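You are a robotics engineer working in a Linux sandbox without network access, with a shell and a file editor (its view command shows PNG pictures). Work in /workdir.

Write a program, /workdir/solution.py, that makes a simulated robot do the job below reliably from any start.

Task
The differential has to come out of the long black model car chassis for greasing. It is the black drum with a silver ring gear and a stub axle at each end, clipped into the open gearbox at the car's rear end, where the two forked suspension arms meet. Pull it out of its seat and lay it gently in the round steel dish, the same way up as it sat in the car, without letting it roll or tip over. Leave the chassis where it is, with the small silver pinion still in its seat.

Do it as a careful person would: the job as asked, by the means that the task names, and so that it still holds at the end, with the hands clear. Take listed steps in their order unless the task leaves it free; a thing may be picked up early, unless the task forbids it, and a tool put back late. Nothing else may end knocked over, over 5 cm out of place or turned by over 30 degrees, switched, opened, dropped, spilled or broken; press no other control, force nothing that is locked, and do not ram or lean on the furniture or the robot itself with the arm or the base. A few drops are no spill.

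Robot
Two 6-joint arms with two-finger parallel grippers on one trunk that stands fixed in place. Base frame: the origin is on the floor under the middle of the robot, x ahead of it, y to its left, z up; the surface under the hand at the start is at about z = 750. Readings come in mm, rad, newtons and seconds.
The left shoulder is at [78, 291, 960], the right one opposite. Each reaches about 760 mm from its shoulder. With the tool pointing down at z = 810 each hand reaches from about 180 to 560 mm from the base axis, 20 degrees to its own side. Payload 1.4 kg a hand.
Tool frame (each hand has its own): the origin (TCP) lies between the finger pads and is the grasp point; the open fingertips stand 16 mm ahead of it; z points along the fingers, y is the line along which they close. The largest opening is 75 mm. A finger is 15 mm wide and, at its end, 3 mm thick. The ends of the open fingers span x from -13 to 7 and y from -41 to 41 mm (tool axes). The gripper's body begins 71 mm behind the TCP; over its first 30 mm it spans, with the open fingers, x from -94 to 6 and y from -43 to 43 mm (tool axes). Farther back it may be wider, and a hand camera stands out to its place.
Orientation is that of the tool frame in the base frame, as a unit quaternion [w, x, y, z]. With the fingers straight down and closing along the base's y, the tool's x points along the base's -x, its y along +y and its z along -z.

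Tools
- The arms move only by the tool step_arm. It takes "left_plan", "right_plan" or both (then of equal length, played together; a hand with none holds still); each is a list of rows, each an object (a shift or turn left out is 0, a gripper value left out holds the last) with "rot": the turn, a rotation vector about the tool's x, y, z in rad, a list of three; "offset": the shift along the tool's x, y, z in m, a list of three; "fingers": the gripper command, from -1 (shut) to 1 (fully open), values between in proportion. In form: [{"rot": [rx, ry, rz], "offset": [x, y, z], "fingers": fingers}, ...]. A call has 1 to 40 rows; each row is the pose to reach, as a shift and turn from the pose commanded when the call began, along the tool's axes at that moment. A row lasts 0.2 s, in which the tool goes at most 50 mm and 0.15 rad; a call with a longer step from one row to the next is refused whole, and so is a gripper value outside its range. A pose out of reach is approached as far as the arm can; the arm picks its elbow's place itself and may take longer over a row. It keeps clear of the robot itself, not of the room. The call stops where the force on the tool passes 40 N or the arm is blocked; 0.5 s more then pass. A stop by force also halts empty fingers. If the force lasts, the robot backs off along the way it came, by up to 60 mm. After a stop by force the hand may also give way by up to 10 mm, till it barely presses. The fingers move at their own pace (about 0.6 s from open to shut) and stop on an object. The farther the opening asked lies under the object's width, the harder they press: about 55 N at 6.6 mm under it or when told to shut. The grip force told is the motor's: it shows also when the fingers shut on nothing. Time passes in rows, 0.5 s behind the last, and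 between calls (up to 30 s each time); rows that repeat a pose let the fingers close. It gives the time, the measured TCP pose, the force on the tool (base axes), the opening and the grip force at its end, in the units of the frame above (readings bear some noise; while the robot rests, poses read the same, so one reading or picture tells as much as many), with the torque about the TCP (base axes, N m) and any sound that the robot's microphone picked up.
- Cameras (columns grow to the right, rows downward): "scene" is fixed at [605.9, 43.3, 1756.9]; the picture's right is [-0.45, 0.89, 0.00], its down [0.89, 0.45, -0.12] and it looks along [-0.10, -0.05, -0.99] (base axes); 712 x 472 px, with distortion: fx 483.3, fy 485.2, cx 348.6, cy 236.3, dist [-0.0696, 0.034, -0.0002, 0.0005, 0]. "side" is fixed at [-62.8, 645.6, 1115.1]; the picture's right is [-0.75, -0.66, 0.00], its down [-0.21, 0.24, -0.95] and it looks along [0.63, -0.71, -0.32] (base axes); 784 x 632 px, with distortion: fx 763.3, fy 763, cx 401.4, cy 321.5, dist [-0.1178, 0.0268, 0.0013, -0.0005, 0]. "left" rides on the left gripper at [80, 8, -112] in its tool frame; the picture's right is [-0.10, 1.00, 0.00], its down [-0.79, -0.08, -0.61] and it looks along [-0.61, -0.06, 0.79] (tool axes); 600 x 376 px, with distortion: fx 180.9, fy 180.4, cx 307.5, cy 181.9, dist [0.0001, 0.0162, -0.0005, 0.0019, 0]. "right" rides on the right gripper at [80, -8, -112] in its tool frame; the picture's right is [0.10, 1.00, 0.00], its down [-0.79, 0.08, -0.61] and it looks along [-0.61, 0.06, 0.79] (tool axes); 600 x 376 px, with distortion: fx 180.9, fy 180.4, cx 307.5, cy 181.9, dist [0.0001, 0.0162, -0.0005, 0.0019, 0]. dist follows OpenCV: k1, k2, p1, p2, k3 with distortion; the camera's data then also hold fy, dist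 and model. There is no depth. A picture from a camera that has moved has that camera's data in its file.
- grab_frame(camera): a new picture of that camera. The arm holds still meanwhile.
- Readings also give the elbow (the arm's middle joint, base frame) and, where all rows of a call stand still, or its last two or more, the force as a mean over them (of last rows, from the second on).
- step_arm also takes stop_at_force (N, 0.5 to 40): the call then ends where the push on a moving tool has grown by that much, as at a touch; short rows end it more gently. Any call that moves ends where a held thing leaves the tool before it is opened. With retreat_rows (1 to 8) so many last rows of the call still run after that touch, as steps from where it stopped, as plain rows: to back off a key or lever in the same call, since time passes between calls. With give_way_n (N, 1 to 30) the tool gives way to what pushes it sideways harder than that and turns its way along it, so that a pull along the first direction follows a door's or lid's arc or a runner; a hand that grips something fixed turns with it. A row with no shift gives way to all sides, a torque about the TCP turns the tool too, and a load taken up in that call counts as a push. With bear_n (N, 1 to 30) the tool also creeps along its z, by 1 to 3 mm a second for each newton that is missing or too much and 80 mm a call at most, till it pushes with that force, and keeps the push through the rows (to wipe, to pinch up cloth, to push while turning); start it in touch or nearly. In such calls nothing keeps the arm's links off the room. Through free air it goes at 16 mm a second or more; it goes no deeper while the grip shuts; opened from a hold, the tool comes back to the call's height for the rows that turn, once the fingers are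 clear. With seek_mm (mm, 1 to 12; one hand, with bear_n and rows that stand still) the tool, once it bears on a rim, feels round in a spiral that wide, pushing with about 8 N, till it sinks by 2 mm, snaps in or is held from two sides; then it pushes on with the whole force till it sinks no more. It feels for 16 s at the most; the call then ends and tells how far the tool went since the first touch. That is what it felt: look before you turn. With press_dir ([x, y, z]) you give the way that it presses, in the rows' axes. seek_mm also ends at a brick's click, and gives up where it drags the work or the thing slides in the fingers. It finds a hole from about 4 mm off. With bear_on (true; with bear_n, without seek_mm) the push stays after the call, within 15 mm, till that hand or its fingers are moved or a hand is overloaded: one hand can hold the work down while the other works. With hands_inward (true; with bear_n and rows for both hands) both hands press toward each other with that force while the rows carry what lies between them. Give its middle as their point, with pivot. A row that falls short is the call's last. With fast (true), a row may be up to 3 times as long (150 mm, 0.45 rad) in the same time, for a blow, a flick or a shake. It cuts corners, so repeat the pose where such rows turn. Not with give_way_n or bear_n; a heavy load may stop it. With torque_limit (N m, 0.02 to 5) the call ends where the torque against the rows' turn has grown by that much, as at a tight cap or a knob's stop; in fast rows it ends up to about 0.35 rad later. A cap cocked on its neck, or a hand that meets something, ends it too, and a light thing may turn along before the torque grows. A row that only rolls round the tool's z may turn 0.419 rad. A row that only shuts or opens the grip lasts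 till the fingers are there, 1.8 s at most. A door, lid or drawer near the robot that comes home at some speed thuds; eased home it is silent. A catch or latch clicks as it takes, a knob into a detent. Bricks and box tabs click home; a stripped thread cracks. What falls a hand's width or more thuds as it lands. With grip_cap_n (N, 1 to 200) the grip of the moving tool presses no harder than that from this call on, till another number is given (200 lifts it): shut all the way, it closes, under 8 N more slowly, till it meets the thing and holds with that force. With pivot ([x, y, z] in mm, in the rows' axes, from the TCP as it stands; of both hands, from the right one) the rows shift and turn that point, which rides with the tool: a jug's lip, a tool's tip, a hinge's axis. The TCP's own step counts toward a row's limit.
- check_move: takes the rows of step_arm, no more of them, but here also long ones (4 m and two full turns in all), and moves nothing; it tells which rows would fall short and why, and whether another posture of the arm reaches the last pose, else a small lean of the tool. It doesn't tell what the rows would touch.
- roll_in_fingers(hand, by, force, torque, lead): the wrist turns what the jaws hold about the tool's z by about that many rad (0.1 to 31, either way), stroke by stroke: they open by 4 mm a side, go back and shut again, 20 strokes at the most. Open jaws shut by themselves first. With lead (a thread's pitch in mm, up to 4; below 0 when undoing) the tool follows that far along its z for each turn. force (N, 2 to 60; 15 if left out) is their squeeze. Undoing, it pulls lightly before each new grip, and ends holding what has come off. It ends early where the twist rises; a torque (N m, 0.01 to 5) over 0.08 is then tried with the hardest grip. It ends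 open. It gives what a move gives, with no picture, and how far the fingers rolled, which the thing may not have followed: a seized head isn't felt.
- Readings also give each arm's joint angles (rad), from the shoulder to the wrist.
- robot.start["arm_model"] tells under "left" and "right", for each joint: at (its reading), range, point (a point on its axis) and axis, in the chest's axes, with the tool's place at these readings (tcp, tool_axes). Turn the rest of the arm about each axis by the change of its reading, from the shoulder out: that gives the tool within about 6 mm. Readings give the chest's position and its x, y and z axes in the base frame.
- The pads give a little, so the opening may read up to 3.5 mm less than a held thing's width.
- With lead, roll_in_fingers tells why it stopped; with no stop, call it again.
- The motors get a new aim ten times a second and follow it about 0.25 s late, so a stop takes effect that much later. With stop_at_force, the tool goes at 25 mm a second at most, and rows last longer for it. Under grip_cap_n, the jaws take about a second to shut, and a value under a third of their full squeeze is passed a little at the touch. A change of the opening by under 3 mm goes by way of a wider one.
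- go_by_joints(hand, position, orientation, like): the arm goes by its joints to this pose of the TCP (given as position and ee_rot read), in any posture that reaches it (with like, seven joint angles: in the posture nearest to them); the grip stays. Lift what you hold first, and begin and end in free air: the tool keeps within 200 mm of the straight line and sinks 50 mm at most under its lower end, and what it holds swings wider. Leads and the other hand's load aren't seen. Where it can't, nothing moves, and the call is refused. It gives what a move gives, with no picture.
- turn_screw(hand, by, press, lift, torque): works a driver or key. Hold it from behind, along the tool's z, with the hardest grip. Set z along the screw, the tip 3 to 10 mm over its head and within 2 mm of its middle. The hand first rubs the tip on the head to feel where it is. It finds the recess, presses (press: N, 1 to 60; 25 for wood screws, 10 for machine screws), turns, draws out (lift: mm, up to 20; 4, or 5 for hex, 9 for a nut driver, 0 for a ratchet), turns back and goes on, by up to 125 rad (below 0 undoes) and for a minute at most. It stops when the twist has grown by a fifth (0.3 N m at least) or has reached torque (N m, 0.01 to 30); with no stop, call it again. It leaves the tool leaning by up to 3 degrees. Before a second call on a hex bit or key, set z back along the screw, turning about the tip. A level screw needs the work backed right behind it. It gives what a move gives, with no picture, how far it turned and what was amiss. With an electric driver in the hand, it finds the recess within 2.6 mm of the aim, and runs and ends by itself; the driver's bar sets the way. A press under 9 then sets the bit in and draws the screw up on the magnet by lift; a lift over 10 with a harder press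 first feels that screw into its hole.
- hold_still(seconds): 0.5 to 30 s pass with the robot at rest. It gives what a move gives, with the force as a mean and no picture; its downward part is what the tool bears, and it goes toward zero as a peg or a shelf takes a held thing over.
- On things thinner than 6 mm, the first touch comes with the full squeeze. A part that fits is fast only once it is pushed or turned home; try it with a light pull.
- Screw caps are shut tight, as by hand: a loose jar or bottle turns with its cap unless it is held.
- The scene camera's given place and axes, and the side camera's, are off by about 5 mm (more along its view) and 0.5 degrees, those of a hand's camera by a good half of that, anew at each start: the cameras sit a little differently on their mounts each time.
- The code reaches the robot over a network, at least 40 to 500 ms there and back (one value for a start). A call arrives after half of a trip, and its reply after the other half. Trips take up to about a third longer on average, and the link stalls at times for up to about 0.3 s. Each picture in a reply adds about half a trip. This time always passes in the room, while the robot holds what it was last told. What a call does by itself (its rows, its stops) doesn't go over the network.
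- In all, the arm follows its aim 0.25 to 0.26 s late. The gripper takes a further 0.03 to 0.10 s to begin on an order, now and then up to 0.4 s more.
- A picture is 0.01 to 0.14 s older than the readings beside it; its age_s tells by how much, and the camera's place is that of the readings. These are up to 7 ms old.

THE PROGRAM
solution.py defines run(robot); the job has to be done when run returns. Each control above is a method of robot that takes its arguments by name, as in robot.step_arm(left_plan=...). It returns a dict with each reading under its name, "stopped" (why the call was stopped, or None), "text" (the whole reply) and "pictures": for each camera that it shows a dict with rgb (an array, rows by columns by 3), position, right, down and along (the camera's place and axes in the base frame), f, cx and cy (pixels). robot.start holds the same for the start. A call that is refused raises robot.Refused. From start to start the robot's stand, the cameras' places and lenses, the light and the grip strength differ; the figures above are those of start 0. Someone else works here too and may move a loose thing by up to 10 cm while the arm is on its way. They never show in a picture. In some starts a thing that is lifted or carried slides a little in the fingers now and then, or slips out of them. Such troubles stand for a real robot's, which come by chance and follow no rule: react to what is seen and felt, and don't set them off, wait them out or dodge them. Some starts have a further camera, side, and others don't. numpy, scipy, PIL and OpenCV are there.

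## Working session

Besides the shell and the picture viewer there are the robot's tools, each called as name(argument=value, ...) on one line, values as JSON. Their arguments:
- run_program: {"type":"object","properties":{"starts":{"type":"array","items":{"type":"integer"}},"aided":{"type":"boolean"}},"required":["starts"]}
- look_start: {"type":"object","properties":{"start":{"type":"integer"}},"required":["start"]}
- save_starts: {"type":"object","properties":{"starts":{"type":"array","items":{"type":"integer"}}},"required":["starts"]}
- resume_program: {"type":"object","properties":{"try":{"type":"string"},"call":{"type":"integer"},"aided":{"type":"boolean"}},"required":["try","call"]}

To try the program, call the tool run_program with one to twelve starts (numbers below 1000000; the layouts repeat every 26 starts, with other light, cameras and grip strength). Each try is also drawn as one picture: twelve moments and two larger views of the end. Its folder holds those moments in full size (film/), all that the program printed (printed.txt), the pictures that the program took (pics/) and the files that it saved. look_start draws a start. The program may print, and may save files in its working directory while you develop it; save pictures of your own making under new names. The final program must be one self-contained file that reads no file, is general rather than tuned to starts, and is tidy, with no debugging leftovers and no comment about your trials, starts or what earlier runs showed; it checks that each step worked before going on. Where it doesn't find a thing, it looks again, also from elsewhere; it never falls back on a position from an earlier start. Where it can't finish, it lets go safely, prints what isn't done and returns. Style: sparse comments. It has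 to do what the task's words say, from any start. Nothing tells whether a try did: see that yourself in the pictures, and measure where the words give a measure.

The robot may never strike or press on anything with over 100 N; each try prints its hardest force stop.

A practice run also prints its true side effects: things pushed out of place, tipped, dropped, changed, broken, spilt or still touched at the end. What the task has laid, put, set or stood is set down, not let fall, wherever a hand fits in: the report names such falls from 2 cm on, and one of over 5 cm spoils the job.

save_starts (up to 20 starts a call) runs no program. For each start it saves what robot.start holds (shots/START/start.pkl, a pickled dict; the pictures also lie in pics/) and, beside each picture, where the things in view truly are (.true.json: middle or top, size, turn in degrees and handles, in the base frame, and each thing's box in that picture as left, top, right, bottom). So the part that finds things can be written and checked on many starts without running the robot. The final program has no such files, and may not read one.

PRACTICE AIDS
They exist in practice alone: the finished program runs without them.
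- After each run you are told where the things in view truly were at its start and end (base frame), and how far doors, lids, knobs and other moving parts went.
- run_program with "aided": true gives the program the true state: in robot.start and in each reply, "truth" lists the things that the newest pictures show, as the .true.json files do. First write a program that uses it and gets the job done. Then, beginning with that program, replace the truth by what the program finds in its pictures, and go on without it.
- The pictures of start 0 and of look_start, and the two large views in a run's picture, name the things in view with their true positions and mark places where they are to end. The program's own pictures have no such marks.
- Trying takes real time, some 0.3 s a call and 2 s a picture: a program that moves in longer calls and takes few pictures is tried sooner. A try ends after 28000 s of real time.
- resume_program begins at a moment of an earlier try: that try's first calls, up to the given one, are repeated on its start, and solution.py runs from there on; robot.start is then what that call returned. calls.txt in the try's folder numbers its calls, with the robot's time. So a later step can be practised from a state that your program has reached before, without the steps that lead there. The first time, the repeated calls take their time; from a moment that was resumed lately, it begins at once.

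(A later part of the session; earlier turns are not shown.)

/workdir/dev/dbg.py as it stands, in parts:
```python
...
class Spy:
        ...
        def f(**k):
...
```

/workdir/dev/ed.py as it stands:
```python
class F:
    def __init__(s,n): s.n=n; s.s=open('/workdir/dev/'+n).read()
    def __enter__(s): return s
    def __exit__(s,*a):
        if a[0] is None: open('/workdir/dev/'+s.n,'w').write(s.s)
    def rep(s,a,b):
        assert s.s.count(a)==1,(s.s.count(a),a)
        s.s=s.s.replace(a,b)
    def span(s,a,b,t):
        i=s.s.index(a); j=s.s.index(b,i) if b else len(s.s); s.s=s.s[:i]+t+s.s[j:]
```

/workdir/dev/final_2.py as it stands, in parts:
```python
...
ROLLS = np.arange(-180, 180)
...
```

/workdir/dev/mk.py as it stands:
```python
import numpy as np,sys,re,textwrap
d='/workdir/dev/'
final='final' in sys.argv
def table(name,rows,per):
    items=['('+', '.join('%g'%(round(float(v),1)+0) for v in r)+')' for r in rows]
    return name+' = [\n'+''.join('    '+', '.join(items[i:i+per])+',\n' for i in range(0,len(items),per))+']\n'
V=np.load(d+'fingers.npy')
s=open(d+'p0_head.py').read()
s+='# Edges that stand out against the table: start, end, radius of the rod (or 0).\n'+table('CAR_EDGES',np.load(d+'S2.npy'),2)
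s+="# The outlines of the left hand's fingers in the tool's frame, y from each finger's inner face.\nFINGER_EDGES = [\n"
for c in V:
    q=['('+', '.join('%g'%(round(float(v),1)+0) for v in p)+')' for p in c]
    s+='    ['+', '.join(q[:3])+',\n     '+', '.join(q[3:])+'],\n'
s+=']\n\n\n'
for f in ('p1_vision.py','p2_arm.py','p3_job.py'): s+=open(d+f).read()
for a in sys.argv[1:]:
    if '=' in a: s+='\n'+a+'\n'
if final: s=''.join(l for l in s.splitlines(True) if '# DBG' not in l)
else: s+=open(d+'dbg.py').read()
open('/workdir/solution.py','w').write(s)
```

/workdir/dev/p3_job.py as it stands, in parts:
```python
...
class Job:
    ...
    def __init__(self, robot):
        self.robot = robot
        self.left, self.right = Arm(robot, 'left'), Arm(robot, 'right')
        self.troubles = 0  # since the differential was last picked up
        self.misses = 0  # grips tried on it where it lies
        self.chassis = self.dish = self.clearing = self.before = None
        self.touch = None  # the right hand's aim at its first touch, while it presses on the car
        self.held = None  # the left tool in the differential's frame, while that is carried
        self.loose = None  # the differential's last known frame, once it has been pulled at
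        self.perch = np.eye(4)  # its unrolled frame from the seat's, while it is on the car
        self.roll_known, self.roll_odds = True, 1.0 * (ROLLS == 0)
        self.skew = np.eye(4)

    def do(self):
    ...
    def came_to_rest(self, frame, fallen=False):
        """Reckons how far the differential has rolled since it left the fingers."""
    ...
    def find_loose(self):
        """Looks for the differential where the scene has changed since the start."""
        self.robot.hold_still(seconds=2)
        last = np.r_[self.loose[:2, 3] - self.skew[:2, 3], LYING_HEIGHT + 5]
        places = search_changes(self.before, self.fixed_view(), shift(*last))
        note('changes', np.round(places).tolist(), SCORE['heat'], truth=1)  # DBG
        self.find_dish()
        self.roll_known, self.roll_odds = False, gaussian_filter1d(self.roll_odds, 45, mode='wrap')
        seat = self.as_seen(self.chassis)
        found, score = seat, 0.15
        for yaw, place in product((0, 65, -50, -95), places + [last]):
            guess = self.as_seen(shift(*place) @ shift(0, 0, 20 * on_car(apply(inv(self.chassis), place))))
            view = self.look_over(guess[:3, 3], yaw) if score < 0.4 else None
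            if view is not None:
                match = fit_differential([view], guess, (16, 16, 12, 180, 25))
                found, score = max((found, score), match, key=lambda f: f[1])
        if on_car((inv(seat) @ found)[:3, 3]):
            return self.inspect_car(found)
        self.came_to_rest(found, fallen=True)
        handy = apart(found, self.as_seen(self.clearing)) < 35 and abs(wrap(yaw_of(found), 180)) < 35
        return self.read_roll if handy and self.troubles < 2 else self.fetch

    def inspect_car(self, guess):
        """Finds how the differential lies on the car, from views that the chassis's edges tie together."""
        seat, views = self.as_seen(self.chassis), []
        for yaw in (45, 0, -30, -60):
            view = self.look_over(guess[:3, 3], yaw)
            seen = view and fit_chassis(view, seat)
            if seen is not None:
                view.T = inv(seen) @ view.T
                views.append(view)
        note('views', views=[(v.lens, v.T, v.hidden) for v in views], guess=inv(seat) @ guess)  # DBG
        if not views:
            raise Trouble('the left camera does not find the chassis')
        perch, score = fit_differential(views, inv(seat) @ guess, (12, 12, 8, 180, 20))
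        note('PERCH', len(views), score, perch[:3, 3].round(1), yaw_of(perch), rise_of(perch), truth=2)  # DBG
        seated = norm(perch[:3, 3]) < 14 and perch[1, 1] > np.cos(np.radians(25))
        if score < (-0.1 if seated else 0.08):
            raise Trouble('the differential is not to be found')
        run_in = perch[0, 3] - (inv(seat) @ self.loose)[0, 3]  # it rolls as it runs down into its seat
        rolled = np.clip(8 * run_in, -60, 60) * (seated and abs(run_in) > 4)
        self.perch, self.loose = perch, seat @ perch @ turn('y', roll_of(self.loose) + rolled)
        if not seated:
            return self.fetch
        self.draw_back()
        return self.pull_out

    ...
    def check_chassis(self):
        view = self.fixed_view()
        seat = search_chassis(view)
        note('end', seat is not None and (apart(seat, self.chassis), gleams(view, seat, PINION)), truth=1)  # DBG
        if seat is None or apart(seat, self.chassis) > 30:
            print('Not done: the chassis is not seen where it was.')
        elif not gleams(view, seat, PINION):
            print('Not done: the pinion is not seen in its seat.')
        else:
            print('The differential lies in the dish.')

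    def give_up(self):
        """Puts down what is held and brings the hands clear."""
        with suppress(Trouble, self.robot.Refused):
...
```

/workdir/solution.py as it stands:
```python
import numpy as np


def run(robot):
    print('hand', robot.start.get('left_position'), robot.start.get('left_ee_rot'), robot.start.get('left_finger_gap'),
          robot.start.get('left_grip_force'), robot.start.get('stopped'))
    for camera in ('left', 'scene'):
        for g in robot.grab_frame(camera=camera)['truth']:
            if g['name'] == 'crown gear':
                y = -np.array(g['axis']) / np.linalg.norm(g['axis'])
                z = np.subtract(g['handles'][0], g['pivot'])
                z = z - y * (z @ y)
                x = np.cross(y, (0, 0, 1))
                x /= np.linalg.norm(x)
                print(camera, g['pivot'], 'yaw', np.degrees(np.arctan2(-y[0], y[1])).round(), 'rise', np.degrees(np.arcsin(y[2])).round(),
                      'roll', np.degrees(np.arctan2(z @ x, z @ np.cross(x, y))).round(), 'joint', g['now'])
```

resume_program(try="059_start243", call=177, aided=true)

```text
start 243: the program ran to its end; ended at 272 s after 2 calls; force stops 0; side effects: differential tipped; picture: runs/064_start243/film.png
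truly, at the start (base frame, mm): model car chassis middle [642.0, 70.0, 766.0], turned -90.0 degrees; steel parts dish middle [330.0, 250.0, 760.0], turned -90.0 degrees; steel washer middle [327.0, 276.0, 755.0], turned -50.0 degrees; steel washer middle [348.0, 272.0, 755.0], turned -90.0 degrees; right suspension arm middle [452.0, 21.0, 779.0], turned to -0.0 degrees (shut 0.0, open 22.0); left suspension arm middle [453.0, 117.0, 777.0], turned to -0.0 degrees (shut 0.0, open 22.0); crown gear middle [456.0, 75.0, 782.0], turned to -0.0 degrees (shut 0.0, open 360.0); differential middle [456.0, 72.0, 782.0], turned -90.0 degrees; pinion shaft middle [481.0, 71.0, 782.0], turned to -0.0 degrees (shut 0.0, open 360.0); pinion in its bearings middle [482.0, 71.0, 782.0], turned -90.0 degrees; small screwdriver middle [536.0, 414.0, 758.0], turned 7.0 degrees; 2 mm black hex key middle [600.0, 175.0, 751.0], turned -102.0 degrees; drive shaft middle [528.0, -290.0, 753.0], turned -94.0 degrees; hub carrier middle [468.0, -364.0, 766.0], turned -70.0 degrees; 3 mm silver hex key middle [512.0, 459.0, 751.0], turned -10.0 degrees; drive shaft middle [550.0, -290.0, 753.0], turned -84.0 degrees
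truly, at the end (base frame, mm): model car chassis middle [642.0, 70.0, 766.0], turned -90.0 degrees; steel parts dish middle [330.0, 250.0, 760.0], turned -90.0 degrees; crown gear middle [313.0, 67.0, 765.0], turned to 3.3 degrees (shut 0.0, open 360.0); differential middle [310.0, 66.0, 764.0], turned -163.0 degrees; steel washer middle [327.0, 276.0, 755.0], turned -50.0 degrees; steel washer middle [348.0, 272.0, 755.0], turned -90.0 degrees; left suspension arm middle [453.0, 117.0, 777.0], turned to -0.0 degrees (shut 0.0, open 22.0); right suspension arm middle [451.0, 21.0, 779.0], turned to -0.0 degrees (shut 0.0, open 22.0); pinion shaft middle [481.0, 71.0, 782.0], turned to 2.9 degrees (shut 0.0, open 360.0); pinion in its bearings middle [482.0, 71.0, 782.0], turned -90.0 degrees; hub carrier middle [468.0, -364.0, 766.0], turned -70.0 degrees; drive shaft middle [528.0, -290.0, 753.0], turned -94.0 degrees; hub carrier middle [467.0, -412.0, 766.0], turned -120.0 degrees; drive shaft middle [550.0, -290.0, 753.0], turned -84.0 degrees; model shock absorber middle [467.0, -465.0, 757.0], turned -90.0 degrees; shock absorber rod middle [492.0, -465.0, 757.0], slid to -0.0 (shut 0.0, open 11.0)
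truly, parts that move: right suspension arm turns from 0 (shut) to 22 (open) degrees: -0 at the start, -0 to -0 on the way, -0 at the end; left suspension arm turns from 0 (shut) to 22 (open) degrees: -0 at the start, -0 to -0 on the way, -0 at the end; crown gear turns from 0 (shut) to 360 (open) degrees: -0 at the start, -0 to 3.3 on the way, 3.3 at the end; pinion shaft turns from 0 (shut) to 360 (open) degrees: -0 at the start, -0 to 2.9 on the way, 2.9 at the end; shock absorber rod slides from 0 (shut) to 11 (open) mm: -0 at the start, -0 to -0 on the way, -0 at the end
hand [250.8, 131.5, 892.7] [-0.051, -0.256, 0.962, 0.073] 69.0 0.0 None
left [310.0, 66.0, 764.0] yaw -74.0 rise 17.0 roll -90.0 joint 3.3
scene [310.0, 66.0, 764.0] yaw -74.0 rise 17.0 roll -90.0 joint 3.3
```

```bash
cd /workdir; cp dev/final_2.py solution.py; cat dev/r.sh; cat > /tmp/e.py <<'EOF'
from ed import F
with F('p3_job.py') as f:
    f.rep("""        self.roll_known, self.roll_odds = True, 1.0 * (ROLLS == 0)
""", """        self.roll_known, self.roll_odds = True, 1.0 * (ROLLS == 0)
        self.tumbled = False  # if so, its way up rests on reckoning: it looks alike half a turn on
""")
    f.rep("""        self.came_to_rest(found, fallen=True)
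""", """        self.tumbled = True
        self.came_to_rest(found, fallen=True)
""")
    f.rep("""        if not seated:
            return self.fetch
""", """        if not seated:
            self.tumbled = True
            return self.fetch
""")
    f.rep("""            print('The differential lies in the dish.')
""", """            print('The differential lies in the dish.')
        if self.tumbled:
            print('Not sure: the differential fell or rolled on the way, and may lie half a turn off.')
""")
EOF
bash dev/r.sh /tmp/e.py; cd dev; python3 mk.py final; python3 /tmp/chk.py; cp ../solution.py final_3.py; diff final_2.py final_3.py; md5sum final_3.py
```

```text
cd /workdir/dev; PYTHONPATH=/workdir/dev:$PYTHONPATH python3 "$@"
once ['run']
undefined set()
1176 lines; long: []
[]
654a655
>         self.tumbled = False  # if so, its way up rests on reckoning: it looks alike half a turn on
984a986
>         self.tumbled = True
1007a1010
>             self.tumbled = True
1154a1158,1159
>         if self.tumbled:
>             print('Not sure: the differential fell or rolled on the way, and may lie half a turn off.')
451dc3c586933eaa7cd41a424786246a  final_3.py
```

run_program(starts=[244,245,246,247,248,249,250,251,252,253,254,255])

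```text
start 244: the program ran to its end; ended at 100 s after 75 calls; force stops 0; side effects: none; picture: runs/065_start244/film.png
truly, at the start (base frame, mm): model car chassis middle [592.0, 20.0, 766.0], turned -90.0 degrees; steel parts dish middle [280.0, 200.0, 760.0], turned -90.0 degrees; left suspension arm middle [403.0, 67.0, 777.0], turned to -0.0 degrees (shut 0.0, open 22.0); right suspension arm middle [402.0, -29.0, 779.0], turned to -0.0 degrees (shut 0.0, open 22.0); steel washer middle [277.0, 226.0, 755.0], turned -50.0 degrees; steel washer middle [298.0, 222.0, 755.0], turned -90.0 degrees; crown gear middle [406.0, 25.0, 782.0], turned to -0.0 degrees (shut 0.0, open 360.0); differential middle [406.0, 22.0, 782.0], turned -90.0 degrees; pinion shaft middle [431.0, 21.0, 782.0], turned to -0.0 degrees (shut 0.0, open 360.0); pinion in its bearings middle [432.0, 21.0, 782.0], turned -90.0 degrees; drive shaft middle [478.0, -340.0, 753.0], turned -94.0 degrees; 2 mm black hex key middle [550.0, 125.0, 751.0], turned -102.0 degrees; drive shaft middle [500.0, -340.0, 753.0], turned -84.0 degrees; hub carrier middle [418.0, -414.0, 766.0], turned -70.0 degrees; small screwdriver middle [486.0, 364.0, 758.0], turned 7.0 degrees; model rear wing middle [590.0, -350.0, 781.0], turned -6.0 degrees
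truly, at the end (base frame, mm): model car chassis middle [592.0, 20.0, 766.0], turned -90.0 degrees; steel parts dish middle [280.0, 200.0, 760.0], turned -90.0 degrees; steel washer middle [278.0, 226.0, 755.0], turned -50.0 degrees; steel washer middle [299.0, 222.0, 755.0], turned -90.0 degrees; crown gear middle [285.0, 198.0, 769.0], turned to 0.3 degrees (shut 0.0, open 360.0); differential middle [283.0, 197.0, 768.0], turned -150.0 degrees; small screwdriver middle [486.0, 364.0, 758.0], turned 7.0 degrees; 3 mm silver hex key middle [462.0, 409.0, 751.0], turned -10.0 degrees; right suspension arm middle [402.0, -28.0, 779.0], turned to -0.0 degrees (shut 0.0, open 22.0); drive shaft middle [478.0, -340.0, 753.0], turned -94.0 degrees; pinion shaft middle [431.0, 21.0, 782.0], turned to -0.4 degrees (shut 0.0, open 360.0); pinion in its bearings middle [432.0, 21.0, 782.0], turned -90.0 degrees; hub carrier middle [418.0, -414.0, 766.0], turned -70.0 degrees; white cap middle [560.0, 311.0, 758.0], turned 39.0 degrees; left suspension arm middle [403.0, 67.0, 777.0], turned to -0.0 degrees (shut 0.0, open 22.0); drive shaft middle [500.0, -340.0, 753.0], turned -84.0 degrees
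truly, parts that move: left suspension arm turns from 0 (shut) to 22 (open) degrees: -0 at the start, -0 to -0 on the way, -0 at the end; right suspension arm turns from 0 (shut) to 22 (open) degrees: -0 at the start, -0 to -0 on the way, -0 at the end; crown gear turns from 0 (shut) to 360 (open) degrees: -0 at the start, -0.1 to 0.3 on the way, 0.3 at the end; pinion shaft turns from 0 (shut) to 360 (open) degrees: -0 at the start, -0.4 to -0 on the way, -0.4 at the end
The differential lies in the dish.

start 245: the program ran to its end; ended at 122 s after 78 calls; force stops 0; side effects: none; picture: runs/065_start245/film.png
truly, at the start (base frame, mm): model car chassis middle [642.0, 20.0, 766.0], turned -90.0 degrees; steel parts dish middle [330.0, 200.0, 760.0], turned -90.0 degrees; steel washer middle [327.0, 226.0, 755.0], turned -50.0 degrees; steel washer middle [348.0, 222.0, 755.0], turned -90.0 degrees; left suspension arm middle [453.0, 67.0, 777.0], turned to -0.0 degrees (shut 0.0, open 22.0); crown gear middle [456.0, 25.0, 782.0], turned to -0.0 degrees (shut 0.0, open 360.0); differential middle [456.0, 22.0, 782.0], turned -90.0 degrees; right suspension arm middle [452.0, -29.0, 779.0], turned to -0.0 degrees (shut 0.0, open 22.0); pinion shaft middle [481.0, 21.0, 782.0], turned to -0.0 degrees (shut 0.0, open 360.0); pinion in its bearings middle [482.0, 21.0, 782.0], turned -90.0 degrees; small screwdriver middle [536.0, 364.0, 758.0], turned 7.0 degrees; 2 mm black hex key middle [600.0, 125.0, 751.0], turned -102.0 degrees; 3 mm silver hex key middle [512.0, 409.0, 751.0], turned -10.0 degrees; white cap middle [610.0, 311.0, 758.0], turned 39.0 degrees; thread lock tube middle [629.0, 288.0, 756.0], turned 39.0 degrees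; drive shaft middle [528.0, -340.0, 753.0], turned -94.0 degrees
truly, at the end (base frame, mm): model car chassis middle [642.0, 20.0, 766.0], turned -90.0 degrees; steel parts dish middle [330.0, 200.0, 760.0], turned -90.0 degrees; steel washer middle [327.0, 226.0, 755.0], turned -50.0 degrees; crown gear middle [336.0, 203.0, 769.0], turned to 4.8 degrees (shut 0.0, open 360.0); steel washer middle [348.0, 222.0, 755.0], turned -90.0 degrees; differential middle [336.0, 200.0, 768.0], turned -90.0 degrees; small screwdriver middle [536.0, 364.0, 758.0], turned 7.0 degrees; 3 mm silver hex key middle [512.0, 409.0, 751.0], turned -10.0 degrees; right suspension arm middle [451.0, -29.0, 779.0], turned to -0.0 degrees (shut 0.0, open 22.0); wheel nut middle [465.0, -415.0, 780.0], turned -70.0 degrees; hub carrier middle [468.0, -414.0, 766.0], turned -70.0 degrees; pinion shaft middle [481.0, 21.0, 782.0], turned to 0.2 degrees (shut 0.0, open 360.0); pinion in its bearings middle [482.0, 21.0, 782.0], turned -90.0 degrees; left suspension arm middle [453.0, 67.0, 777.0], turned to -0.0 degrees (shut 0.0, open 22.0); drive shaft middle [528.0, -340.0, 753.0], turned -94.0 degrees; drive shaft middle [550.0, -340.0, 753.0], turned -84.0 degrees
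truly, parts that move: left suspension arm turns from 0 (shut) to 22 (open) degrees: -0 at the start, -0 to -0 on the way, -0 at the end; crown gear turns from 0 (shut) to 360 (open) degrees: -0 at the start, -0.1 to 5 on the way, 4.8 at the end; right suspension arm turns from 0 (shut) to 22 (open) degrees: -0 at the start, -0 to -0 on the way, -0 at the end; pinion shaft turns from 0 (shut) to 360 (open) degrees: -0 at the start, -0 to 0.2 on the way, 0.2 at the end; parts scale tare button slides from 0 (shut) to 2 (open) mm: -0 at the start, -0 to -0 on the way, -0 at the end
The differential lies in the dish.

start 246: the program ran to its end; ended at 107 s after 75 calls; force stops 0; side effects: none; picture: runs/065_start246/film.png
truly, at the start (base frame, mm): model car chassis middle [592.0, 20.0, 766.0], turned -90.0 degrees; steel parts dish middle [280.0, 200.0, 760.0], turned -90.0 degrees; left suspension arm middle [403.0, 67.0, 777.0], turned to -0.0 degrees (shut 0.0, open 22.0); steel washer middle [298.0, 222.0, 755.0], turned -90.0 degrees; right suspension arm middle [402.0, -29.0, 779.0], turned to -0.0 degrees (shut 0.0, open 22.0); steel washer middle [277.0, 226.0, 755.0], turned -50.0 degrees; crown gear middle [406.0, 25.0, 782.0], turned to -0.0 degrees (shut 0.0, open 360.0); differential middle [406.0, 22.0, 782.0], turned -90.0 degrees; pinion shaft middle [431.0, 21.0, 782.0], turned to -0.0 degrees (shut 0.0, open 360.0); pinion in its bearings middle [432.0, 21.0, 782.0], turned -90.0 degrees; 2 mm black hex key middle [550.0, 125.0, 751.0], turned -102.0 degrees; small screwdriver middle [486.0, 364.0, 758.0], turned 7.0 degrees; drive shaft middle [478.0, -340.0, 753.0], turned -94.0 degrees; drive shaft middle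 [500.0, -340.0, 753.0], turned -84.0 degrees; wheel nut middle [415.0, -415.0, 780.0], turned -70.0 degrees; white cap middle [560.0, 311.0, 758.0], turned 39.0 degrees
truly, at the end (base frame, mm): model car chassis middle [592.0, 20.0, 766.0], turned -90.0 degrees; steel parts dish middle [280.0, 200.0, 760.0], turned -90.0 degrees; steel washer middle [278.0, 226.0, 755.0], turned -50.0 degrees; steel washer middle [299.0, 222.0, 755.0], turned -90.0 degrees; crown gear middle [285.0, 198.0, 769.0], turned to -0.5 degrees (shut 0.0, open 360.0); differential middle [283.0, 197.0, 768.0], turned -149.0 degrees; small screwdriver middle [486.0, 364.0, 758.0], turned 7.0 degrees; 3 mm silver hex key middle [462.0, 409.0, 751.0], turned -10.0 degrees; right suspension arm middle [401.0, -28.0, 779.0], turned to -0.0 degrees (shut 0.0, open 22.0); wheel nut middle [415.0, -415.0, 780.0], turned -70.0 degrees; drive shaft middle [478.0, -340.0, 753.0], turned -94.0 degrees; hub carrier middle [418.0, -414.0, 766.0], turned -70.0 degrees; pinion shaft middle [431.0, 22.0, 782.0], turned to 0.7 degrees (shut 0.0, open 360.0); pinion in its bearings middle [432.0, 22.0, 782.0], turned -90.0 degrees; drive shaft middle [500.0, -340.0, 753.0], turned -84.0 degrees; white cap middle [560.0, 311.0, 758.0], turned 39.0 degrees
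truly, parts that move: left suspension arm turns from 0 (shut) to 22 (open) degrees: -0 at the start, -0 to -0 on the way, -0 at the end; right suspension arm turns from 0 (shut) to 22 (open) degrees: -0 at the start, -0 to -0 on the way, -0 at the end; crown gear turns from 0 (shut) to 360 (open) degrees: -0 at the start, -0.5 to 0.1 on the way, -0.5 at the end; pinion shaft turns from 0 (shut) to 360 (open) degrees: -0 at the start, -0.2 to 0.7 on the way, 0.7 at the end
The differential lies in the dish.

start 247: the program ran to its end; ended at 107 s after 79 calls; force stops 0; side effects: none; picture: runs/065_start247/film.png
truly, at the start (base frame, mm): model car chassis middle [642.0, 20.0, 766.0], turned -90.0 degrees; steel parts dish middle [330.0, 200.0, 760.0], turned -90.0 degrees; left suspension arm middle [453.0, 67.0, 777.0], turned to -0.0 degrees (shut 0.0, open 22.0); steel washer middle [348.0, 222.0, 755.0], turned -90.0 degrees; steel washer middle [327.0, 226.0, 755.0], turned -50.0 degrees; crown gear middle [456.0, 25.0, 782.0], turned to -0.0 degrees (shut 0.0, open 360.0); differential middle [456.0, 22.0, 782.0], turned -90.0 degrees; pinion shaft middle [481.0, 21.0, 782.0], turned to -0.0 degrees (shut 0.0, open 360.0); pinion in its bearings middle [482.0, 21.0, 782.0], turned -90.0 degrees; right suspension arm middle [452.0, -29.0, 779.0], turned to -0.0 degrees (shut 0.0, open 22.0); 2 mm black hex key middle [600.0, 125.0, 751.0], turned -102.0 degrees; small screwdriver middle [536.0, 364.0, 758.0], turned 7.0 degrees; white cap middle [610.0, 311.0, 758.0], turned 39.0 degrees; 3 mm silver hex key middle [512.0, 409.0, 751.0], turned -10.0 degrees; thread lock tube middle [629.0, 288.0, 756.0], turned 39.0 degrees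; drive shaft middle [528.0, -340.0, 753.0], turned -94.0 degrees
truly, at the end (base frame, mm): model car chassis middle [642.0, 20.0, 766.0], turned -90.0 degrees; steel parts dish middle [330.0, 200.0, 760.0], turned -90.0 degrees; steel washer middle [327.0, 226.0, 755.0], turned -50.0 degrees; steel washer middle [348.0, 222.0, 755.0], turned -90.0 degrees; crown gear middle [337.0, 202.0, 769.0], turned to 1.1 degrees (shut 0.0, open 360.0); differential middle [337.0, 199.0, 768.0], turned -89.0 degrees; small screwdriver middle [536.0, 364.0, 758.0], turned 7.0 degrees; 3 mm silver hex key middle [512.0, 409.0, 751.0], turned -10.0 degrees; right suspension arm middle [452.0, -29.0, 779.0], turned to -0.0 degrees (shut 0.0, open 22.0); wheel nut middle [465.0, -415.0, 780.0], turned -70.0 degrees; hub carrier middle [468.0, -414.0, 766.0], turned -70.0 degrees; drive shaft middle [528.0, -340.0, 753.0], turned -94.0 degrees; pinion shaft middle [481.0, 20.0, 782.0], turned to -0.1 degrees (shut 0.0, open 360.0); pinion in its bearings middle [482.0, 20.0, 782.0], turned -90.0 degrees; left suspension arm middle [452.0, 67.0, 777.0], turned to -0.0 degrees (shut 0.0, open 22.0); drive shaft middle [550.0, -340.0, 753.0], turned -84.0 degrees
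truly, parts that move: left suspension arm turns from 0 (shut) to 22 (open) degrees: -0 at the start, -0 to -0 on the way, -0 at the end; crown gear turns from 0 (shut) to 360 (open) degrees: -0 at the start, -0.2 to 1.1 on the way, 1.1 at the end; pinion shaft turns from 0 (shut) to 360 (open) degrees: -0 at the start, -0.1 to 0.4 on the way, -0.1 at the end; right suspension arm turns from 0 (shut) to 22 (open) degrees: -0 at the start, -0 to -0 on the way, -0 at the end; parts scale tare button slides from 0 (shut) to 2 (open) mm: -0 at the start, -0 to -0 on the way, -0 at the end
The differential lies in the dish.

start 248: the program ran to its end; ended at 106 s after 74 calls; force stops 0; side effects: none; picture: runs/065_start248/film.png
truly, at the start (base frame, mm): model car chassis middle [592.0, 20.0, 766.0], turned -90.0 degrees; steel parts dish middle [280.0, 200.0, 760.0], turned -90.0 degrees; steel washer middle [298.0, 222.0, 755.0], turned -90.0 degrees; left suspension arm middle [403.0, 67.0, 777.0], turned to -0.0 degrees (shut 0.0, open 22.0); steel washer middle [277.0, 226.0, 755.0], turned -50.0 degrees; right suspension arm middle [402.0, -29.0, 779.0], turned to -0.0 degrees (shut 0.0, open 22.0); crown gear middle [406.0, 25.0, 782.0], turned to -0.0 degrees (shut 0.0, open 360.0); differential middle [406.0, 22.0, 782.0], turned -90.0 degrees; pinion shaft middle [431.0, 21.0, 782.0], turned to -0.0 degrees (shut 0.0, open 360.0); pinion in its bearings middle [432.0, 21.0, 782.0], turned -90.0 degrees; 2 mm black hex key middle [550.0, 125.0, 751.0], turned -102.0 degrees; small screwdriver middle [486.0, 364.0, 758.0], turned 7.0 degrees; drive shaft middle [478.0, -340.0, 753.0], turned -94.0 degrees; drive shaft middle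 [500.0, -340.0, 753.0], turned -84.0 degrees; hub carrier middle [418.0, -414.0, 766.0], turned -70.0 degrees; 3 mm silver hex key middle [462.0, 409.0, 751.0], turned -10.0 degrees
truly, at the end (base frame, mm): model car chassis middle [592.0, 20.0, 766.0], turned -90.0 degrees; steel parts dish middle [280.0, 200.0, 760.0], turned -90.0 degrees; steel washer middle [278.0, 226.0, 755.0], turned -50.0 degrees; steel washer middle [299.0, 222.0, 755.0], turned -90.0 degrees; crown gear middle [286.0, 199.0, 769.0], turned to 0.9 degrees (shut 0.0, open 360.0); differential middle [283.0, 198.0, 768.0], turned -150.0 degrees; small screwdriver middle [486.0, 364.0, 758.0], turned 7.0 degrees; 3 mm silver hex key middle [462.0, 409.0, 751.0], turned -10.0 degrees; right suspension arm middle [402.0, -29.0, 779.0], turned to -0.0 degrees (shut 0.0, open 22.0); drive shaft middle [478.0, -340.0, 753.0], turned -94.0 degrees; hub carrier middle [418.0, -414.0, 766.0], turned -70.0 degrees; pinion shaft middle [431.0, 21.0, 782.0], turned to 0.1 degrees (shut 0.0, open 360.0); pinion in its bearings middle [432.0, 21.0, 782.0], turned -90.0 degrees; white cap middle [560.0, 311.0, 758.0], turned 39.0 degrees; drive shaft middle [500.0, -340.0, 753.0], turned -84.0 degrees; left suspension arm middle [403.0, 67.0, 777.0], turned to -0.0 degrees (shut 0.0, open 22.0)
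truly, parts that move: left suspension arm turns from 0 (shut) to 22 (open) degrees: -0 at the start, -0 to -0 on the way, -0 at the end; right suspension arm turns from 0 (shut) to 22 (open) degrees: -0 at the start, -0 to -0 on the way, -0 at the end; crown gear turns from 0 (shut) to 360 (open) degrees: -0 at the start, -0 to 0.9 on the way, 0.9 at the end; pinion shaft turns from 0 (shut) to 360 (open) degrees: -0 at the start, -0 to 0.2 on the way, 0.1 at the end; parts scale tare button slides from 0 (shut) to 2 (open) mm: -0 at the start, -0 to -0 on the way, -0 at the end
The differential lies in the dish.

start 249: the program ran to its end; ended at 108 s after 75 calls; force stops 0; side effects: none; picture: runs/065_start249/film.png
truly, at the start (base frame, mm): model car chassis middle [642.0, 20.0, 766.0], turned -90.0 degrees; steel parts dish middle [330.0, 200.0, 760.0], turned -90.0 degrees; right suspension arm middle [452.0, -29.0, 779.0], turned to -0.0 degrees (shut 0.0, open 22.0); steel washer middle [327.0, 226.0, 755.0], turned -50.0 degrees; differential middle [456.0, 22.0, 782.0], turned -90.0 degrees; crown gear middle [456.0, 25.0, 782.0], turned to -0.0 degrees (shut 0.0, open 360.0); steel washer middle [348.0, 222.0, 755.0], turned -90.0 degrees; pinion shaft middle [481.0, 21.0, 782.0], turned to -0.0 degrees (shut 0.0, open 360.0); pinion in its bearings middle [482.0, 21.0, 782.0], turned -90.0 degrees; left suspension arm middle [453.0, 67.0, 777.0], turned to -0.0 degrees (shut 0.0, open 22.0); drive shaft middle [528.0, -340.0, 753.0], turned -94.0 degrees; small screwdriver middle [536.0, 364.0, 758.0], turned 7.0 degrees; wheel nut middle [465.0, -415.0, 780.0], turned -70.0 degrees; drive shaft middle [550.0, -340.0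, 753.0], turned -84.0 degrees; 2 mm black hex key middle [600.0, 125.0, 751.0], turned -102.0 degrees; hub carrier middle [468.0, -414.0, 766.0], turned -70.0 degrees
truly, at the end (base frame, mm): model car chassis middle [642.0, 20.0, 766.0], turned -90.0 degrees; steel parts dish middle [330.0, 200.0, 760.0], turned -90.0 degrees; steel washer middle [327.0, 226.0, 755.0], turned -50.0 degrees; crown gear middle [334.0, 203.0, 769.0], turned to 3.7 degrees (shut 0.0, open 360.0); steel washer middle [348.0, 222.0, 755.0], turned -90.0 degrees; differential middle [334.0, 200.0, 768.0], turned -91.0 degrees; small screwdriver middle [536.0, 364.0, 758.0], turned 7.0 degrees; 3 mm silver hex key middle [512.0, 409.0, 751.0], turned -10.0 degrees; right suspension arm middle [451.0, -28.0, 779.0], turned to -0.0 degrees (shut 0.0, open 22.0); wheel nut middle [465.0, -415.0, 780.0], turned -70.0 degrees; pinion shaft middle [481.0, 22.0, 782.0], turned to 0.1 degrees (shut 0.0, open 360.0); hub carrier middle [468.0, -414.0, 766.0], turned -70.0 degrees; pinion in its bearings middle [482.0, 22.0, 782.0], turned -90.0 degrees; drive shaft middle [528.0, -340.0, 753.0], turned -94.0 degrees; left suspension arm middle [453.0, 68.0, 777.0], turned to -0.0 degrees (shut 0.0, open 22.0); drive shaft middle [550.0, -340.0, 753.0], turned -84.0 degrees
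truly, parts that move: right suspension arm turns from 0 (shut) to 22 (open) degrees: -0 at the start, -0 to -0 on the way, -0 at the end; crown gear turns from 0 (shut) to 360 (open) degrees: -0 at the start, -0 to 3.7 on the way, 3.7 at the end; pinion shaft turns from 0 (shut) to 360 (open) degrees: -0 at the start, -0 to 0.3 on the way, 0.1 at the end; left suspension arm turns from 0 (shut) to 22 (open) degrees: -0 at the start, -0 to -0 on the way, -0 at the end; parts scale tare button slides from 0 (shut) to 2 (open) mm: -0 at the start, -0 to -0 on the way, -0 at the end
The differential lies in the dish.

start 250: the program ran to its end; ended at 110 s after 74 calls; force stops 0; side effects: none; picture: runs/065_start250/film.png
truly, at the start (base frame, mm): model car chassis middle [592.0, 20.0, 766.0], turned -90.0 degrees; steel parts dish middle [280.0, 200.0, 760.0], turned -90.0 degrees; left suspension arm middle [403.0, 67.0, 777.0], turned to -0.0 degrees (shut 0.0, open 22.0); steel washer middle [298.0, 222.0, 755.0], turned -90.0 degrees; steel washer middle [277.0, 226.0, 755.0], turned -50.0 degrees; crown gear middle [406.0, 25.0, 782.0], turned to -0.0 degrees (shut 0.0, open 360.0); differential middle [406.0, 22.0, 782.0], turned -90.0 degrees; right suspension arm middle [402.0, -29.0, 779.0], turned to -0.0 degrees (shut 0.0, open 22.0); pinion shaft middle [431.0, 21.0, 782.0], turned to -0.0 degrees (shut 0.0, open 360.0); pinion in its bearings middle [432.0, 21.0, 782.0], turned -90.0 degrees; 2 mm black hex key middle [550.0, 125.0, 751.0], turned -102.0 degrees; small screwdriver middle [486.0, 364.0, 758.0], turned 7.0 degrees; white cap middle [560.0, 311.0, 758.0], turned 39.0 degrees; thread lock tube middle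 [579.0, 288.0, 756.0], turned 39.0 degrees; 3 mm silver hex key middle [462.0, 409.0, 751.0], turned -10.0 degrees; drive cup middle [654.0, 182.0, 756.0], turned 47.0 degrees
truly, at the end (base frame, mm): model car chassis middle [592.0, 20.0, 766.0], turned -90.0 degrees; steel parts dish middle [280.0, 200.0, 760.0], turned -90.0 degrees; steel washer middle [277.0, 226.0, 755.0], turned -50.0 degrees; steel washer middle [298.0, 222.0, 755.0], turned -90.0 degrees; crown gear middle [286.0, 197.0, 769.0], turned to 1.7 degrees (shut 0.0, open 360.0); differential middle [284.0, 196.0, 768.0], turned -150.0 degrees; small screwdriver middle [486.0, 364.0, 758.0], turned 7.0 degrees; 3 mm silver hex key middle [462.0, 409.0, 751.0], turned -10.0 degrees; right suspension arm middle [401.0, -28.0, 779.0], turned to -0.0 degrees (shut 0.0, open 22.0); wheel nut middle [415.0, -415.0, 780.0], turned -70.0 degrees; drive shaft middle [478.0, -340.0, 753.0], turned -94.0 degrees; hub carrier middle [418.0, -414.0, 766.0], turned -70.0 degrees; pinion shaft middle [431.0, 22.0, 782.0], turned to 7.3 degrees (shut 0.0, open 360.0); pinion in its bearings middle [432.0, 22.0, 782.0], turned -90.0 degrees; white cap middle [560.0, 311.0, 758.0], turned 39.0 degrees; drive shaft middle [500.0, -340.0, 753.0], turned -84.0 degrees
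truly, parts that move: left suspension arm turns from 0 (shut) to 22 (open) degrees: -0 at the start, -0 to -0 on the way, -0 at the end; crown gear turns from 0 (shut) to 360 (open) degrees: -0 at the start, -6.1 to 1.8 on the way, 1.7 at the end; right suspension arm turns from 0 (shut) to 22 (open) degrees: -0 at the start, -0 to -0 on the way, -0 at the end; pinion shaft turns from 0 (shut) to 360 (open) degrees: -0 at the start, -0 to 7.3 on the way, 7.3 at the end; parts scale tare button slides from 0 (shut) to 2 (open) mm: -0 at the start, -0 to -0 on the way, -0 at the end
The differential lies in the dish.

start 251: the program ran to its end; ended at 107 s after 77 calls; force stops 0; side effects: none; picture: runs/065_start251/film.png
truly, at the start (base frame, mm): model car chassis middle [642.0, 20.0, 766.0], turned -90.0 degrees; steel parts dish middle [330.0, 200.0, 760.0], turned -90.0 degrees; right suspension arm middle [452.0, -29.0, 779.0], turned to -0.0 degrees (shut 0.0, open 22.0); steel washer middle [327.0, 226.0, 755.0], turned -50.0 degrees; steel washer middle [348.0, 222.0, 755.0], turned -90.0 degrees; differential middle [456.0, 22.0, 782.0], turned -90.0 degrees; left suspension arm middle [453.0, 67.0, 777.0], turned to -0.0 degrees (shut 0.0, open 22.0); crown gear middle [456.0, 25.0, 782.0], turned to -0.0 degrees (shut 0.0, open 360.0); pinion shaft middle [481.0, 21.0, 782.0], turned to -0.0 degrees (shut 0.0, open 360.0); pinion in its bearings middle [482.0, 21.0, 782.0], turned -90.0 degrees; drive shaft middle [528.0, -340.0, 753.0], turned -94.0 degrees; drive shaft middle [550.0, -340.0, 753.0], turned -84.0 degrees; hub carrier middle [468.0, -414.0, 766.0], turned -70.0 degrees; 2 mm black hex key middle [600.0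, 125.0, 751.0], turned -102.0 degrees; small screwdriver middle [536.0, 364.0, 758.0], turned 7.0 degrees; hub carrier middle [467.0, -462.0, 766.0], turned -120.0 degrees
truly, at the end (base frame, mm): model car chassis middle [641.0, 20.0, 766.0], turned -90.0 degrees; steel parts dish middle [330.0, 200.0, 760.0], turned -90.0 degrees; steel washer middle [327.0, 226.0, 755.0], turned -50.0 degrees; crown gear middle [333.0, 201.0, 769.0], turned to 0.2 degrees (shut 0.0, open 360.0); steel washer middle [348.0, 222.0, 755.0], turned -90.0 degrees; differential middle [333.0, 198.0, 768.0], turned -90.0 degrees; small screwdriver middle [536.0, 364.0, 758.0], turned 7.0 degrees; 3 mm silver hex key middle [512.0, 409.0, 751.0], turned -10.0 degrees; right suspension arm middle [451.0, -29.0, 779.0], turned to -0.0 degrees (shut 0.0, open 22.0); hub carrier middle [468.0, -414.0, 766.0], turned -70.0 degrees; drive shaft middle [528.0, -340.0, 753.0], turned -94.0 degrees; pinion shaft middle [480.0, 21.0, 782.0], turned to 10.0 degrees (shut 0.0, open 360.0); pinion in its bearings middle [481.0, 21.0, 782.0], turned -90.0 degrees; left suspension arm middle [452.0, 67.0, 777.0], turned to -0.0 degrees (shut 0.0, open 22.0); drive shaft middle [550.0, -340.0, 753.0], turned -84.0 degrees; white cap middle [610.0, 311.0, 758.0], turned 39.0 degrees
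truly, parts that move: right suspension arm turns from 0 (shut) to 22 (open) degrees: -0 at the start, -0 to -0 on the way, -0 at the end; left suspension arm turns from 0 (shut) to 22 (open) degrees: -0 at the start, -0 to -0 on the way, -0 at the end; crown gear turns from 0 (shut) to 360 (open) degrees: -0 at the start, -1 to 0.2 on the way, 0.2 at the end; pinion shaft turns from 0 (shut) to 360 (open) degrees: -0 at the start, -0.5 to 10 on the way, 10 at the end; parts scale tare button slides from 0 (shut) to 2 (open) mm: -0 at the start, -0 to -0 on the way, -0 at the end
The differential lies in the dish.

start 252: the program ran to its end; ended at 112 s after 74 calls; force stops 0; side effects: none; picture: runs/065_start252/film.png
truly, at the start (base frame, mm): model car chassis middle [592.0, 20.0, 766.0], turned -90.0 degrees; steel parts dish middle [280.0, 200.0, 760.0], turned -90.0 degrees; right suspension arm middle [402.0, -28.0, 779.0], turned to -0.0 degrees (shut 0.0, open 22.0); differential middle [406.0, 22.0, 782.0], turned -90.0 degrees; crown gear middle [406.0, 25.0, 782.0], turned to -0.0 degrees (shut 0.0, open 360.0); pinion shaft middle [431.0, 21.0, 782.0], turned to -0.0 degrees (shut 0.0, open 360.0); pinion in its bearings middle [432.0, 21.0, 782.0], turned -90.0 degrees; left suspension arm middle [403.0, 67.0, 777.0], turned to -0.0 degrees (shut 0.0, open 22.0); steel washer middle [298.0, 222.0, 755.0], turned -90.0 degrees; steel washer middle [277.0, 226.0, 755.0], turned -50.0 degrees; drive shaft middle [478.0, -340.0, 753.0], turned -94.0 degrees; drive shaft middle [500.0, -340.0, 753.0], turned -84.0 degrees; small screwdriver middle [485.0, 364.0, 758.0], turned 7.0 degrees; 2 mm black hex key middle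 [550.0, 125.0, 751.0], turned -102.0 degrees; wheel nut middle [415.0, -415.0, 780.0], turned -70.0 degrees; hub carrier middle [418.0, -414.0, 766.0], turned -70.0 degrees
truly, at the end (base frame, mm): model car chassis middle [592.0, 20.0, 766.0], turned -90.0 degrees; steel parts dish middle [280.0, 200.0, 760.0], turned -90.0 degrees; steel washer middle [277.0, 226.0, 755.0], turned -50.0 degrees; steel washer middle [298.0, 222.0, 755.0], turned -90.0 degrees; crown gear middle [288.0, 196.0, 769.0], turned to 2.8 degrees (shut 0.0, open 360.0); differential middle [286.0, 195.0, 768.0], turned -151.0 degrees; small screwdriver middle [485.0, 364.0, 758.0], turned 7.0 degrees; 3 mm silver hex key middle [462.0, 409.0, 751.0], turned -10.0 degrees; right suspension arm middle [402.0, -29.0, 779.0], turned to -0.0 degrees (shut 0.0, open 22.0); wheel nut middle [415.0, -415.0, 780.0], turned -70.0 degrees; drive shaft middle [478.0, -340.0, 753.0], turned -94.0 degrees; hub carrier middle [418.0, -414.0, 766.0], turned -70.0 degrees; pinion shaft middle [431.0, 21.0, 782.0], turned to 0.3 degrees (shut 0.0, open 360.0); pinion in its bearings middle [432.0, 21.0, 782.0], turned -90.0 degrees; white cap middle [560.0, 311.0, 758.0], turned 39.0 degrees; drive shaft middle [500.0, -340.0, 753.0], turned -84.0 degrees
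truly, parts that move: right suspension arm turns from 0 (shut) to 22 (open) degrees: -0 at the start, -0 to -0 on the way, -0 at the end; crown gear turns from 0 (shut) to 360 (open) degrees: -0 at the start, -0 to 2.8 on the way, 2.8 at the end; pinion shaft turns from 0 (shut) to 360 (open) degrees: -0 at the start, -0 to 0.4 on the way, 0.3 at the end; left suspension arm turns from 0 (shut) to 22 (open) degrees: -0 at the start, -0 to -0 on the way, -0 at the end; parts scale tare button slides from 0 (shut) to 2 (open) mm: -0 at the start, -0 to -0 on the way, -0 at the end
The differential lies in the dish.

start 253: the program ran to its end; ended at 100 s after 75 calls; force stops 0; side effects: none; picture: runs/065_start253/film.png
truly, at the start (base frame, mm): model car chassis middle [642.0, 20.0, 766.0], turned -90.0 degrees; steel parts dish middle [330.0, 200.0, 760.0], turned -90.0 degrees; right suspension arm middle [452.0, -29.0, 779.0], turned to -0.0 degrees (shut 0.0, open 22.0); differential middle [456.0, 22.0, 782.0], turned -90.0 degrees; crown gear middle [456.0, 25.0, 782.0], turned to -0.0 degrees (shut 0.0, open 360.0); pinion shaft middle [481.0, 21.0, 782.0], turned to -0.0 degrees (shut 0.0, open 360.0); pinion in its bearings middle [482.0, 21.0, 782.0], turned -90.0 degrees; steel washer middle [327.0, 226.0, 755.0], turned -50.0 degrees; steel washer middle [348.0, 222.0, 755.0], turned -90.0 degrees; left suspension arm middle [453.0, 67.0, 777.0], turned to -0.0 degrees (shut 0.0, open 22.0); drive shaft middle [528.0, -340.0, 753.0], turned -94.0 degrees; drive shaft middle [550.0, -340.0, 753.0], turned -84.0 degrees; wheel nut middle [465.0, -415.0, 780.0], turned -70.0 degrees; hub carrier middle [468.0, -414.0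, 766.0], turned -70.0 degrees; wheel nut middle [465.0, -460.0, 780.0], turned -120.0 degrees; small screwdriver middle [536.0, 364.0, 758.0], turned 7.0 degrees
truly, at the end (base frame, mm): model car chassis middle [642.0, 20.0, 766.0], turned -90.0 degrees; steel parts dish middle [330.0, 200.0, 760.0], turned -90.0 degrees; steel washer middle [327.0, 226.0, 755.0], turned -50.0 degrees; crown gear middle [334.0, 203.0, 769.0], turned to 2.6 degrees (shut 0.0, open 360.0); steel washer middle [348.0, 222.0, 755.0], turned -90.0 degrees; differential middle [334.0, 200.0, 768.0], turned -90.0 degrees; small screwdriver middle [536.0, 364.0, 758.0], turned 7.0 degrees; 3 mm silver hex key middle [512.0, 409.0, 751.0], turned -10.0 degrees; right suspension arm middle [452.0, -29.0, 779.0], turned to -0.0 degrees (shut 0.0, open 22.0); pinion shaft middle [481.0, 20.0, 782.0], turned to 0.3 degrees (shut 0.0, open 360.0); pinion in its bearings middle [482.0, 20.0, 782.0], turned -90.0 degrees; hub carrier middle [468.0, -414.0, 766.0], turned -70.0 degrees; left suspension arm middle [453.0, 67.0, 777.0], turned to -0.0 degrees (shut 0.0, open 22.0); drive shaft middle [528.0, -340.0, 753.0], turned -94.0 degrees; white cap middle [610.0, 311.0, 758.0], turned 39.0 degrees; drive shaft middle [550.0, -340.0, 753.0], turned -84.0 degrees
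truly, parts that move: right suspension arm turns from 0 (shut) to 22 (open) degrees: -0 at the start, -0 to -0 on the way, -0 at the end; crown gear turns from 0 (shut) to 360 (open) degrees: -0 at the start, -0 to 2.6 on the way, 2.6 at the end; pinion shaft turns from 0 (shut) to 360 (open) degrees: -0 at the start, -0 to 0.4 on the way, 0.3 at the end; left suspension arm turns from 0 (shut) to 22 (open) degrees: -0 at the start, -0 to -0 on the way, -0 at the end; parts scale tare button slides from 0 (shut) to 2 (open) mm: -0 at the start, -0 to -0 on the way, -0 at the end
The differential lies in the dish.

start 254: the program ran to its end; ended at 124 s after 71 calls; force stops 0; side effects: none; picture: runs/065_start254/film.png
truly, at the start (base frame, mm): model car chassis middle [642.0, 20.0, 766.0], turned -90.0 degrees; steel parts dish middle [330.0, 200.0, 760.0], turned -90.0 degrees; steel washer middle [348.0, 222.0, 755.0], turned -90.0 degrees; steel washer middle [327.0, 226.0, 755.0], turned -50.0 degrees; right suspension arm middle [452.0, -29.0, 779.0], turned to -0.0 degrees (shut 0.0, open 22.0); left suspension arm middle [453.0, 67.0, 777.0], turned to -0.0 degrees (shut 0.0, open 22.0); differential middle [456.0, 22.0, 782.0], turned -90.0 degrees; crown gear middle [456.0, 25.0, 782.0], turned to -0.0 degrees (shut 0.0, open 360.0); pinion shaft middle [481.0, 21.0, 782.0], turned to -0.0 degrees (shut 0.0, open 360.0); pinion in its bearings middle [482.0, 21.0, 782.0], turned -90.0 degrees; small screwdriver middle [536.0, 364.0, 758.0], turned 7.0 degrees; 2 mm black hex key middle [600.0, 125.0, 751.0], turned -102.0 degrees; 3 mm silver hex key middle [512.0, 409.0, 751.0], turned -10.0 degrees; white cap middle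 [610.0, 311.0, 758.0], turned 39.0 degrees; drive shaft middle [528.0, -340.0, 753.0], turned -94.0 degrees; thread lock tube middle [629.0, 288.0, 756.0], turned 39.0 degrees
truly, at the end (base frame, mm): model car chassis middle [642.0, 20.0, 766.0], turned -90.0 degrees; steel parts dish middle [330.0, 200.0, 760.0], turned -90.0 degrees; steel washer middle [327.0, 226.0, 755.0], turned -50.0 degrees; crown gear middle [333.0, 203.0, 769.0], turned to 1.0 degrees (shut 0.0, open 360.0); steel washer middle [348.0, 223.0, 755.0], turned -90.0 degrees; differential middle [333.0, 201.0, 768.0], turned -90.0 degrees; small screwdriver middle [536.0, 364.0, 758.0], turned 7.0 degrees; 3 mm silver hex key middle [512.0, 409.0, 751.0], turned -10.0 degrees; right suspension arm middle [452.0, -29.0, 779.0], turned to -0.0 degrees (shut 0.0, open 22.0); wheel nut middle [465.0, -415.0, 780.0], turned -70.0 degrees; hub carrier middle [468.0, -414.0, 766.0], turned -70.0 degrees; pinion shaft middle [481.0, 21.0, 782.0], turned to -0.2 degrees (shut 0.0, open 360.0); pinion in its bearings middle [482.0, 21.0, 782.0], turned -90.0 degrees; left suspension arm middle [453.0, 67.0, 777.0], turned to -0.0 degrees (shut 0.0, open 22.0); drive shaft middle [528.0, -340.0, 753.0], turned -94.0 degrees; white cap middle [610.0, 311.0, 758.0], turned 39.0 degrees
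truly, parts that move: right suspension arm turns from 0 (shut) to 22 (open) degrees: -0 at the start, -0 to -0 on the way, -0 at the end; left suspension arm turns from 0 (shut) to 22 (open) degrees: -0 at the start, -0 to -0 on the way, -0 at the end; crown gear turns from 0 (shut) to 360 (open) degrees: -0 at the start, -0.1 to 1 on the way, 1 at the end; pinion shaft turns from 0 (shut) to 360 (open) degrees: -0 at the start, -0.2 to -0 on the way, -0.2 at the end; parts scale tare button slides from 0 (shut) to 2 (open) mm: -0 at the start, -0 to -0 on the way, -0 at the end
The differential lies in the dish.

start 255: the program ran to its end; ended at 113 s after 74 calls; force stops 0; side effects: none; picture: runs/065_start255/film.png
truly, at the start (base frame, mm): model car chassis middle [642.0, 20.0, 766.0], turned -90.0 degrees; steel parts dish middle [330.0, 200.0, 760.0], turned -90.0 degrees; steel washer middle [327.0, 226.0, 755.0], turned -50.0 degrees; steel washer middle [348.0, 222.0, 755.0], turned -90.0 degrees; left suspension arm middle [453.0, 67.0, 777.0], turned to -0.0 degrees (shut 0.0, open 22.0); crown gear middle [456.0, 25.0, 782.0], turned to -0.0 degrees (shut 0.0, open 360.0); differential middle [456.0, 22.0, 782.0], turned -90.0 degrees; pinion shaft middle [481.0, 21.0, 782.0], turned to -0.0 degrees (shut 0.0, open 360.0); pinion in its bearings middle [482.0, 21.0, 782.0], turned -90.0 degrees; right suspension arm middle [452.0, -29.0, 779.0], turned to -0.0 degrees (shut 0.0, open 22.0); 2 mm black hex key middle [600.0, 125.0, 751.0], turned -102.0 degrees; small screwdriver middle [536.0, 364.0, 758.0], turned 7.0 degrees; drive shaft middle [528.0, -340.0, 753.0], turned -94.0 degrees; drive shaft middle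 [550.0, -340.0, 753.0], turned -84.0 degrees; 3 mm silver hex key middle [512.0, 409.0, 751.0], turned -10.0 degrees; hub carrier middle [468.0, -414.0, 766.0], turned -70.0 degrees
truly, at the end (base frame, mm): model car chassis middle [641.0, 20.0, 766.0], turned -90.0 degrees; steel parts dish middle [330.0, 200.0, 760.0], turned -90.0 degrees; steel washer middle [327.0, 226.0, 755.0], turned -50.0 degrees; crown gear middle [335.0, 204.0, 769.0], turned to -0.5 degrees (shut 0.0, open 360.0); steel washer middle [348.0, 222.0, 755.0], turned -90.0 degrees; differential middle [335.0, 201.0, 768.0], turned -90.0 degrees; small screwdriver middle [536.0, 364.0, 758.0], turned 7.0 degrees; 3 mm silver hex key middle [512.0, 409.0, 751.0], turned -10.0 degrees; right suspension arm middle [451.0, -29.0, 779.0], turned to -0.0 degrees (shut 0.0, open 22.0); pinion shaft middle [481.0, 21.0, 782.0], turned to 0.9 degrees (shut 0.0, open 360.0); hub carrier middle [468.0, -414.0, 766.0], turned -70.0 degrees; pinion in its bearings middle [482.0, 21.0, 782.0], turned -90.0 degrees; drive shaft middle [528.0, -340.0, 753.0], turned -94.0 degrees; left suspension arm middle [452.0, 67.0, 777.0], turned to -0.0 degrees (shut 0.0, open 22.0); parts scale tare button middle [479.0, 595.0, 769.0], slid to -0.0 (shut 0.0, open 2.0); white cap middle [610.0, 311.0, 758.0], turned 39.0 degrees
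truly, parts that move: left suspension arm turns from 0 (shut) to 22 (open) degrees: -0 at the start, -0 to -0 on the way, -0 at the end; crown gear turns from 0 (shut) to 360 (open) degrees: -0 at the start, -0.5 to 0.1 on the way, -0.5 at the end; pinion shaft turns from 0 (shut) to 360 (open) degrees: -0 at the start, -0 to 1.9 on the way, 0.9 at the end; right suspension arm turns from 0 (shut) to 22 (open) degrees: -0 at the start, -0 to -0 on the way, -0 at the end; parts scale tare button slides from 0 (shut) to 2 (open) mm: -0 at the start, -0 to -0 on the way, -0 at the end
The differential lies in the dish.
```

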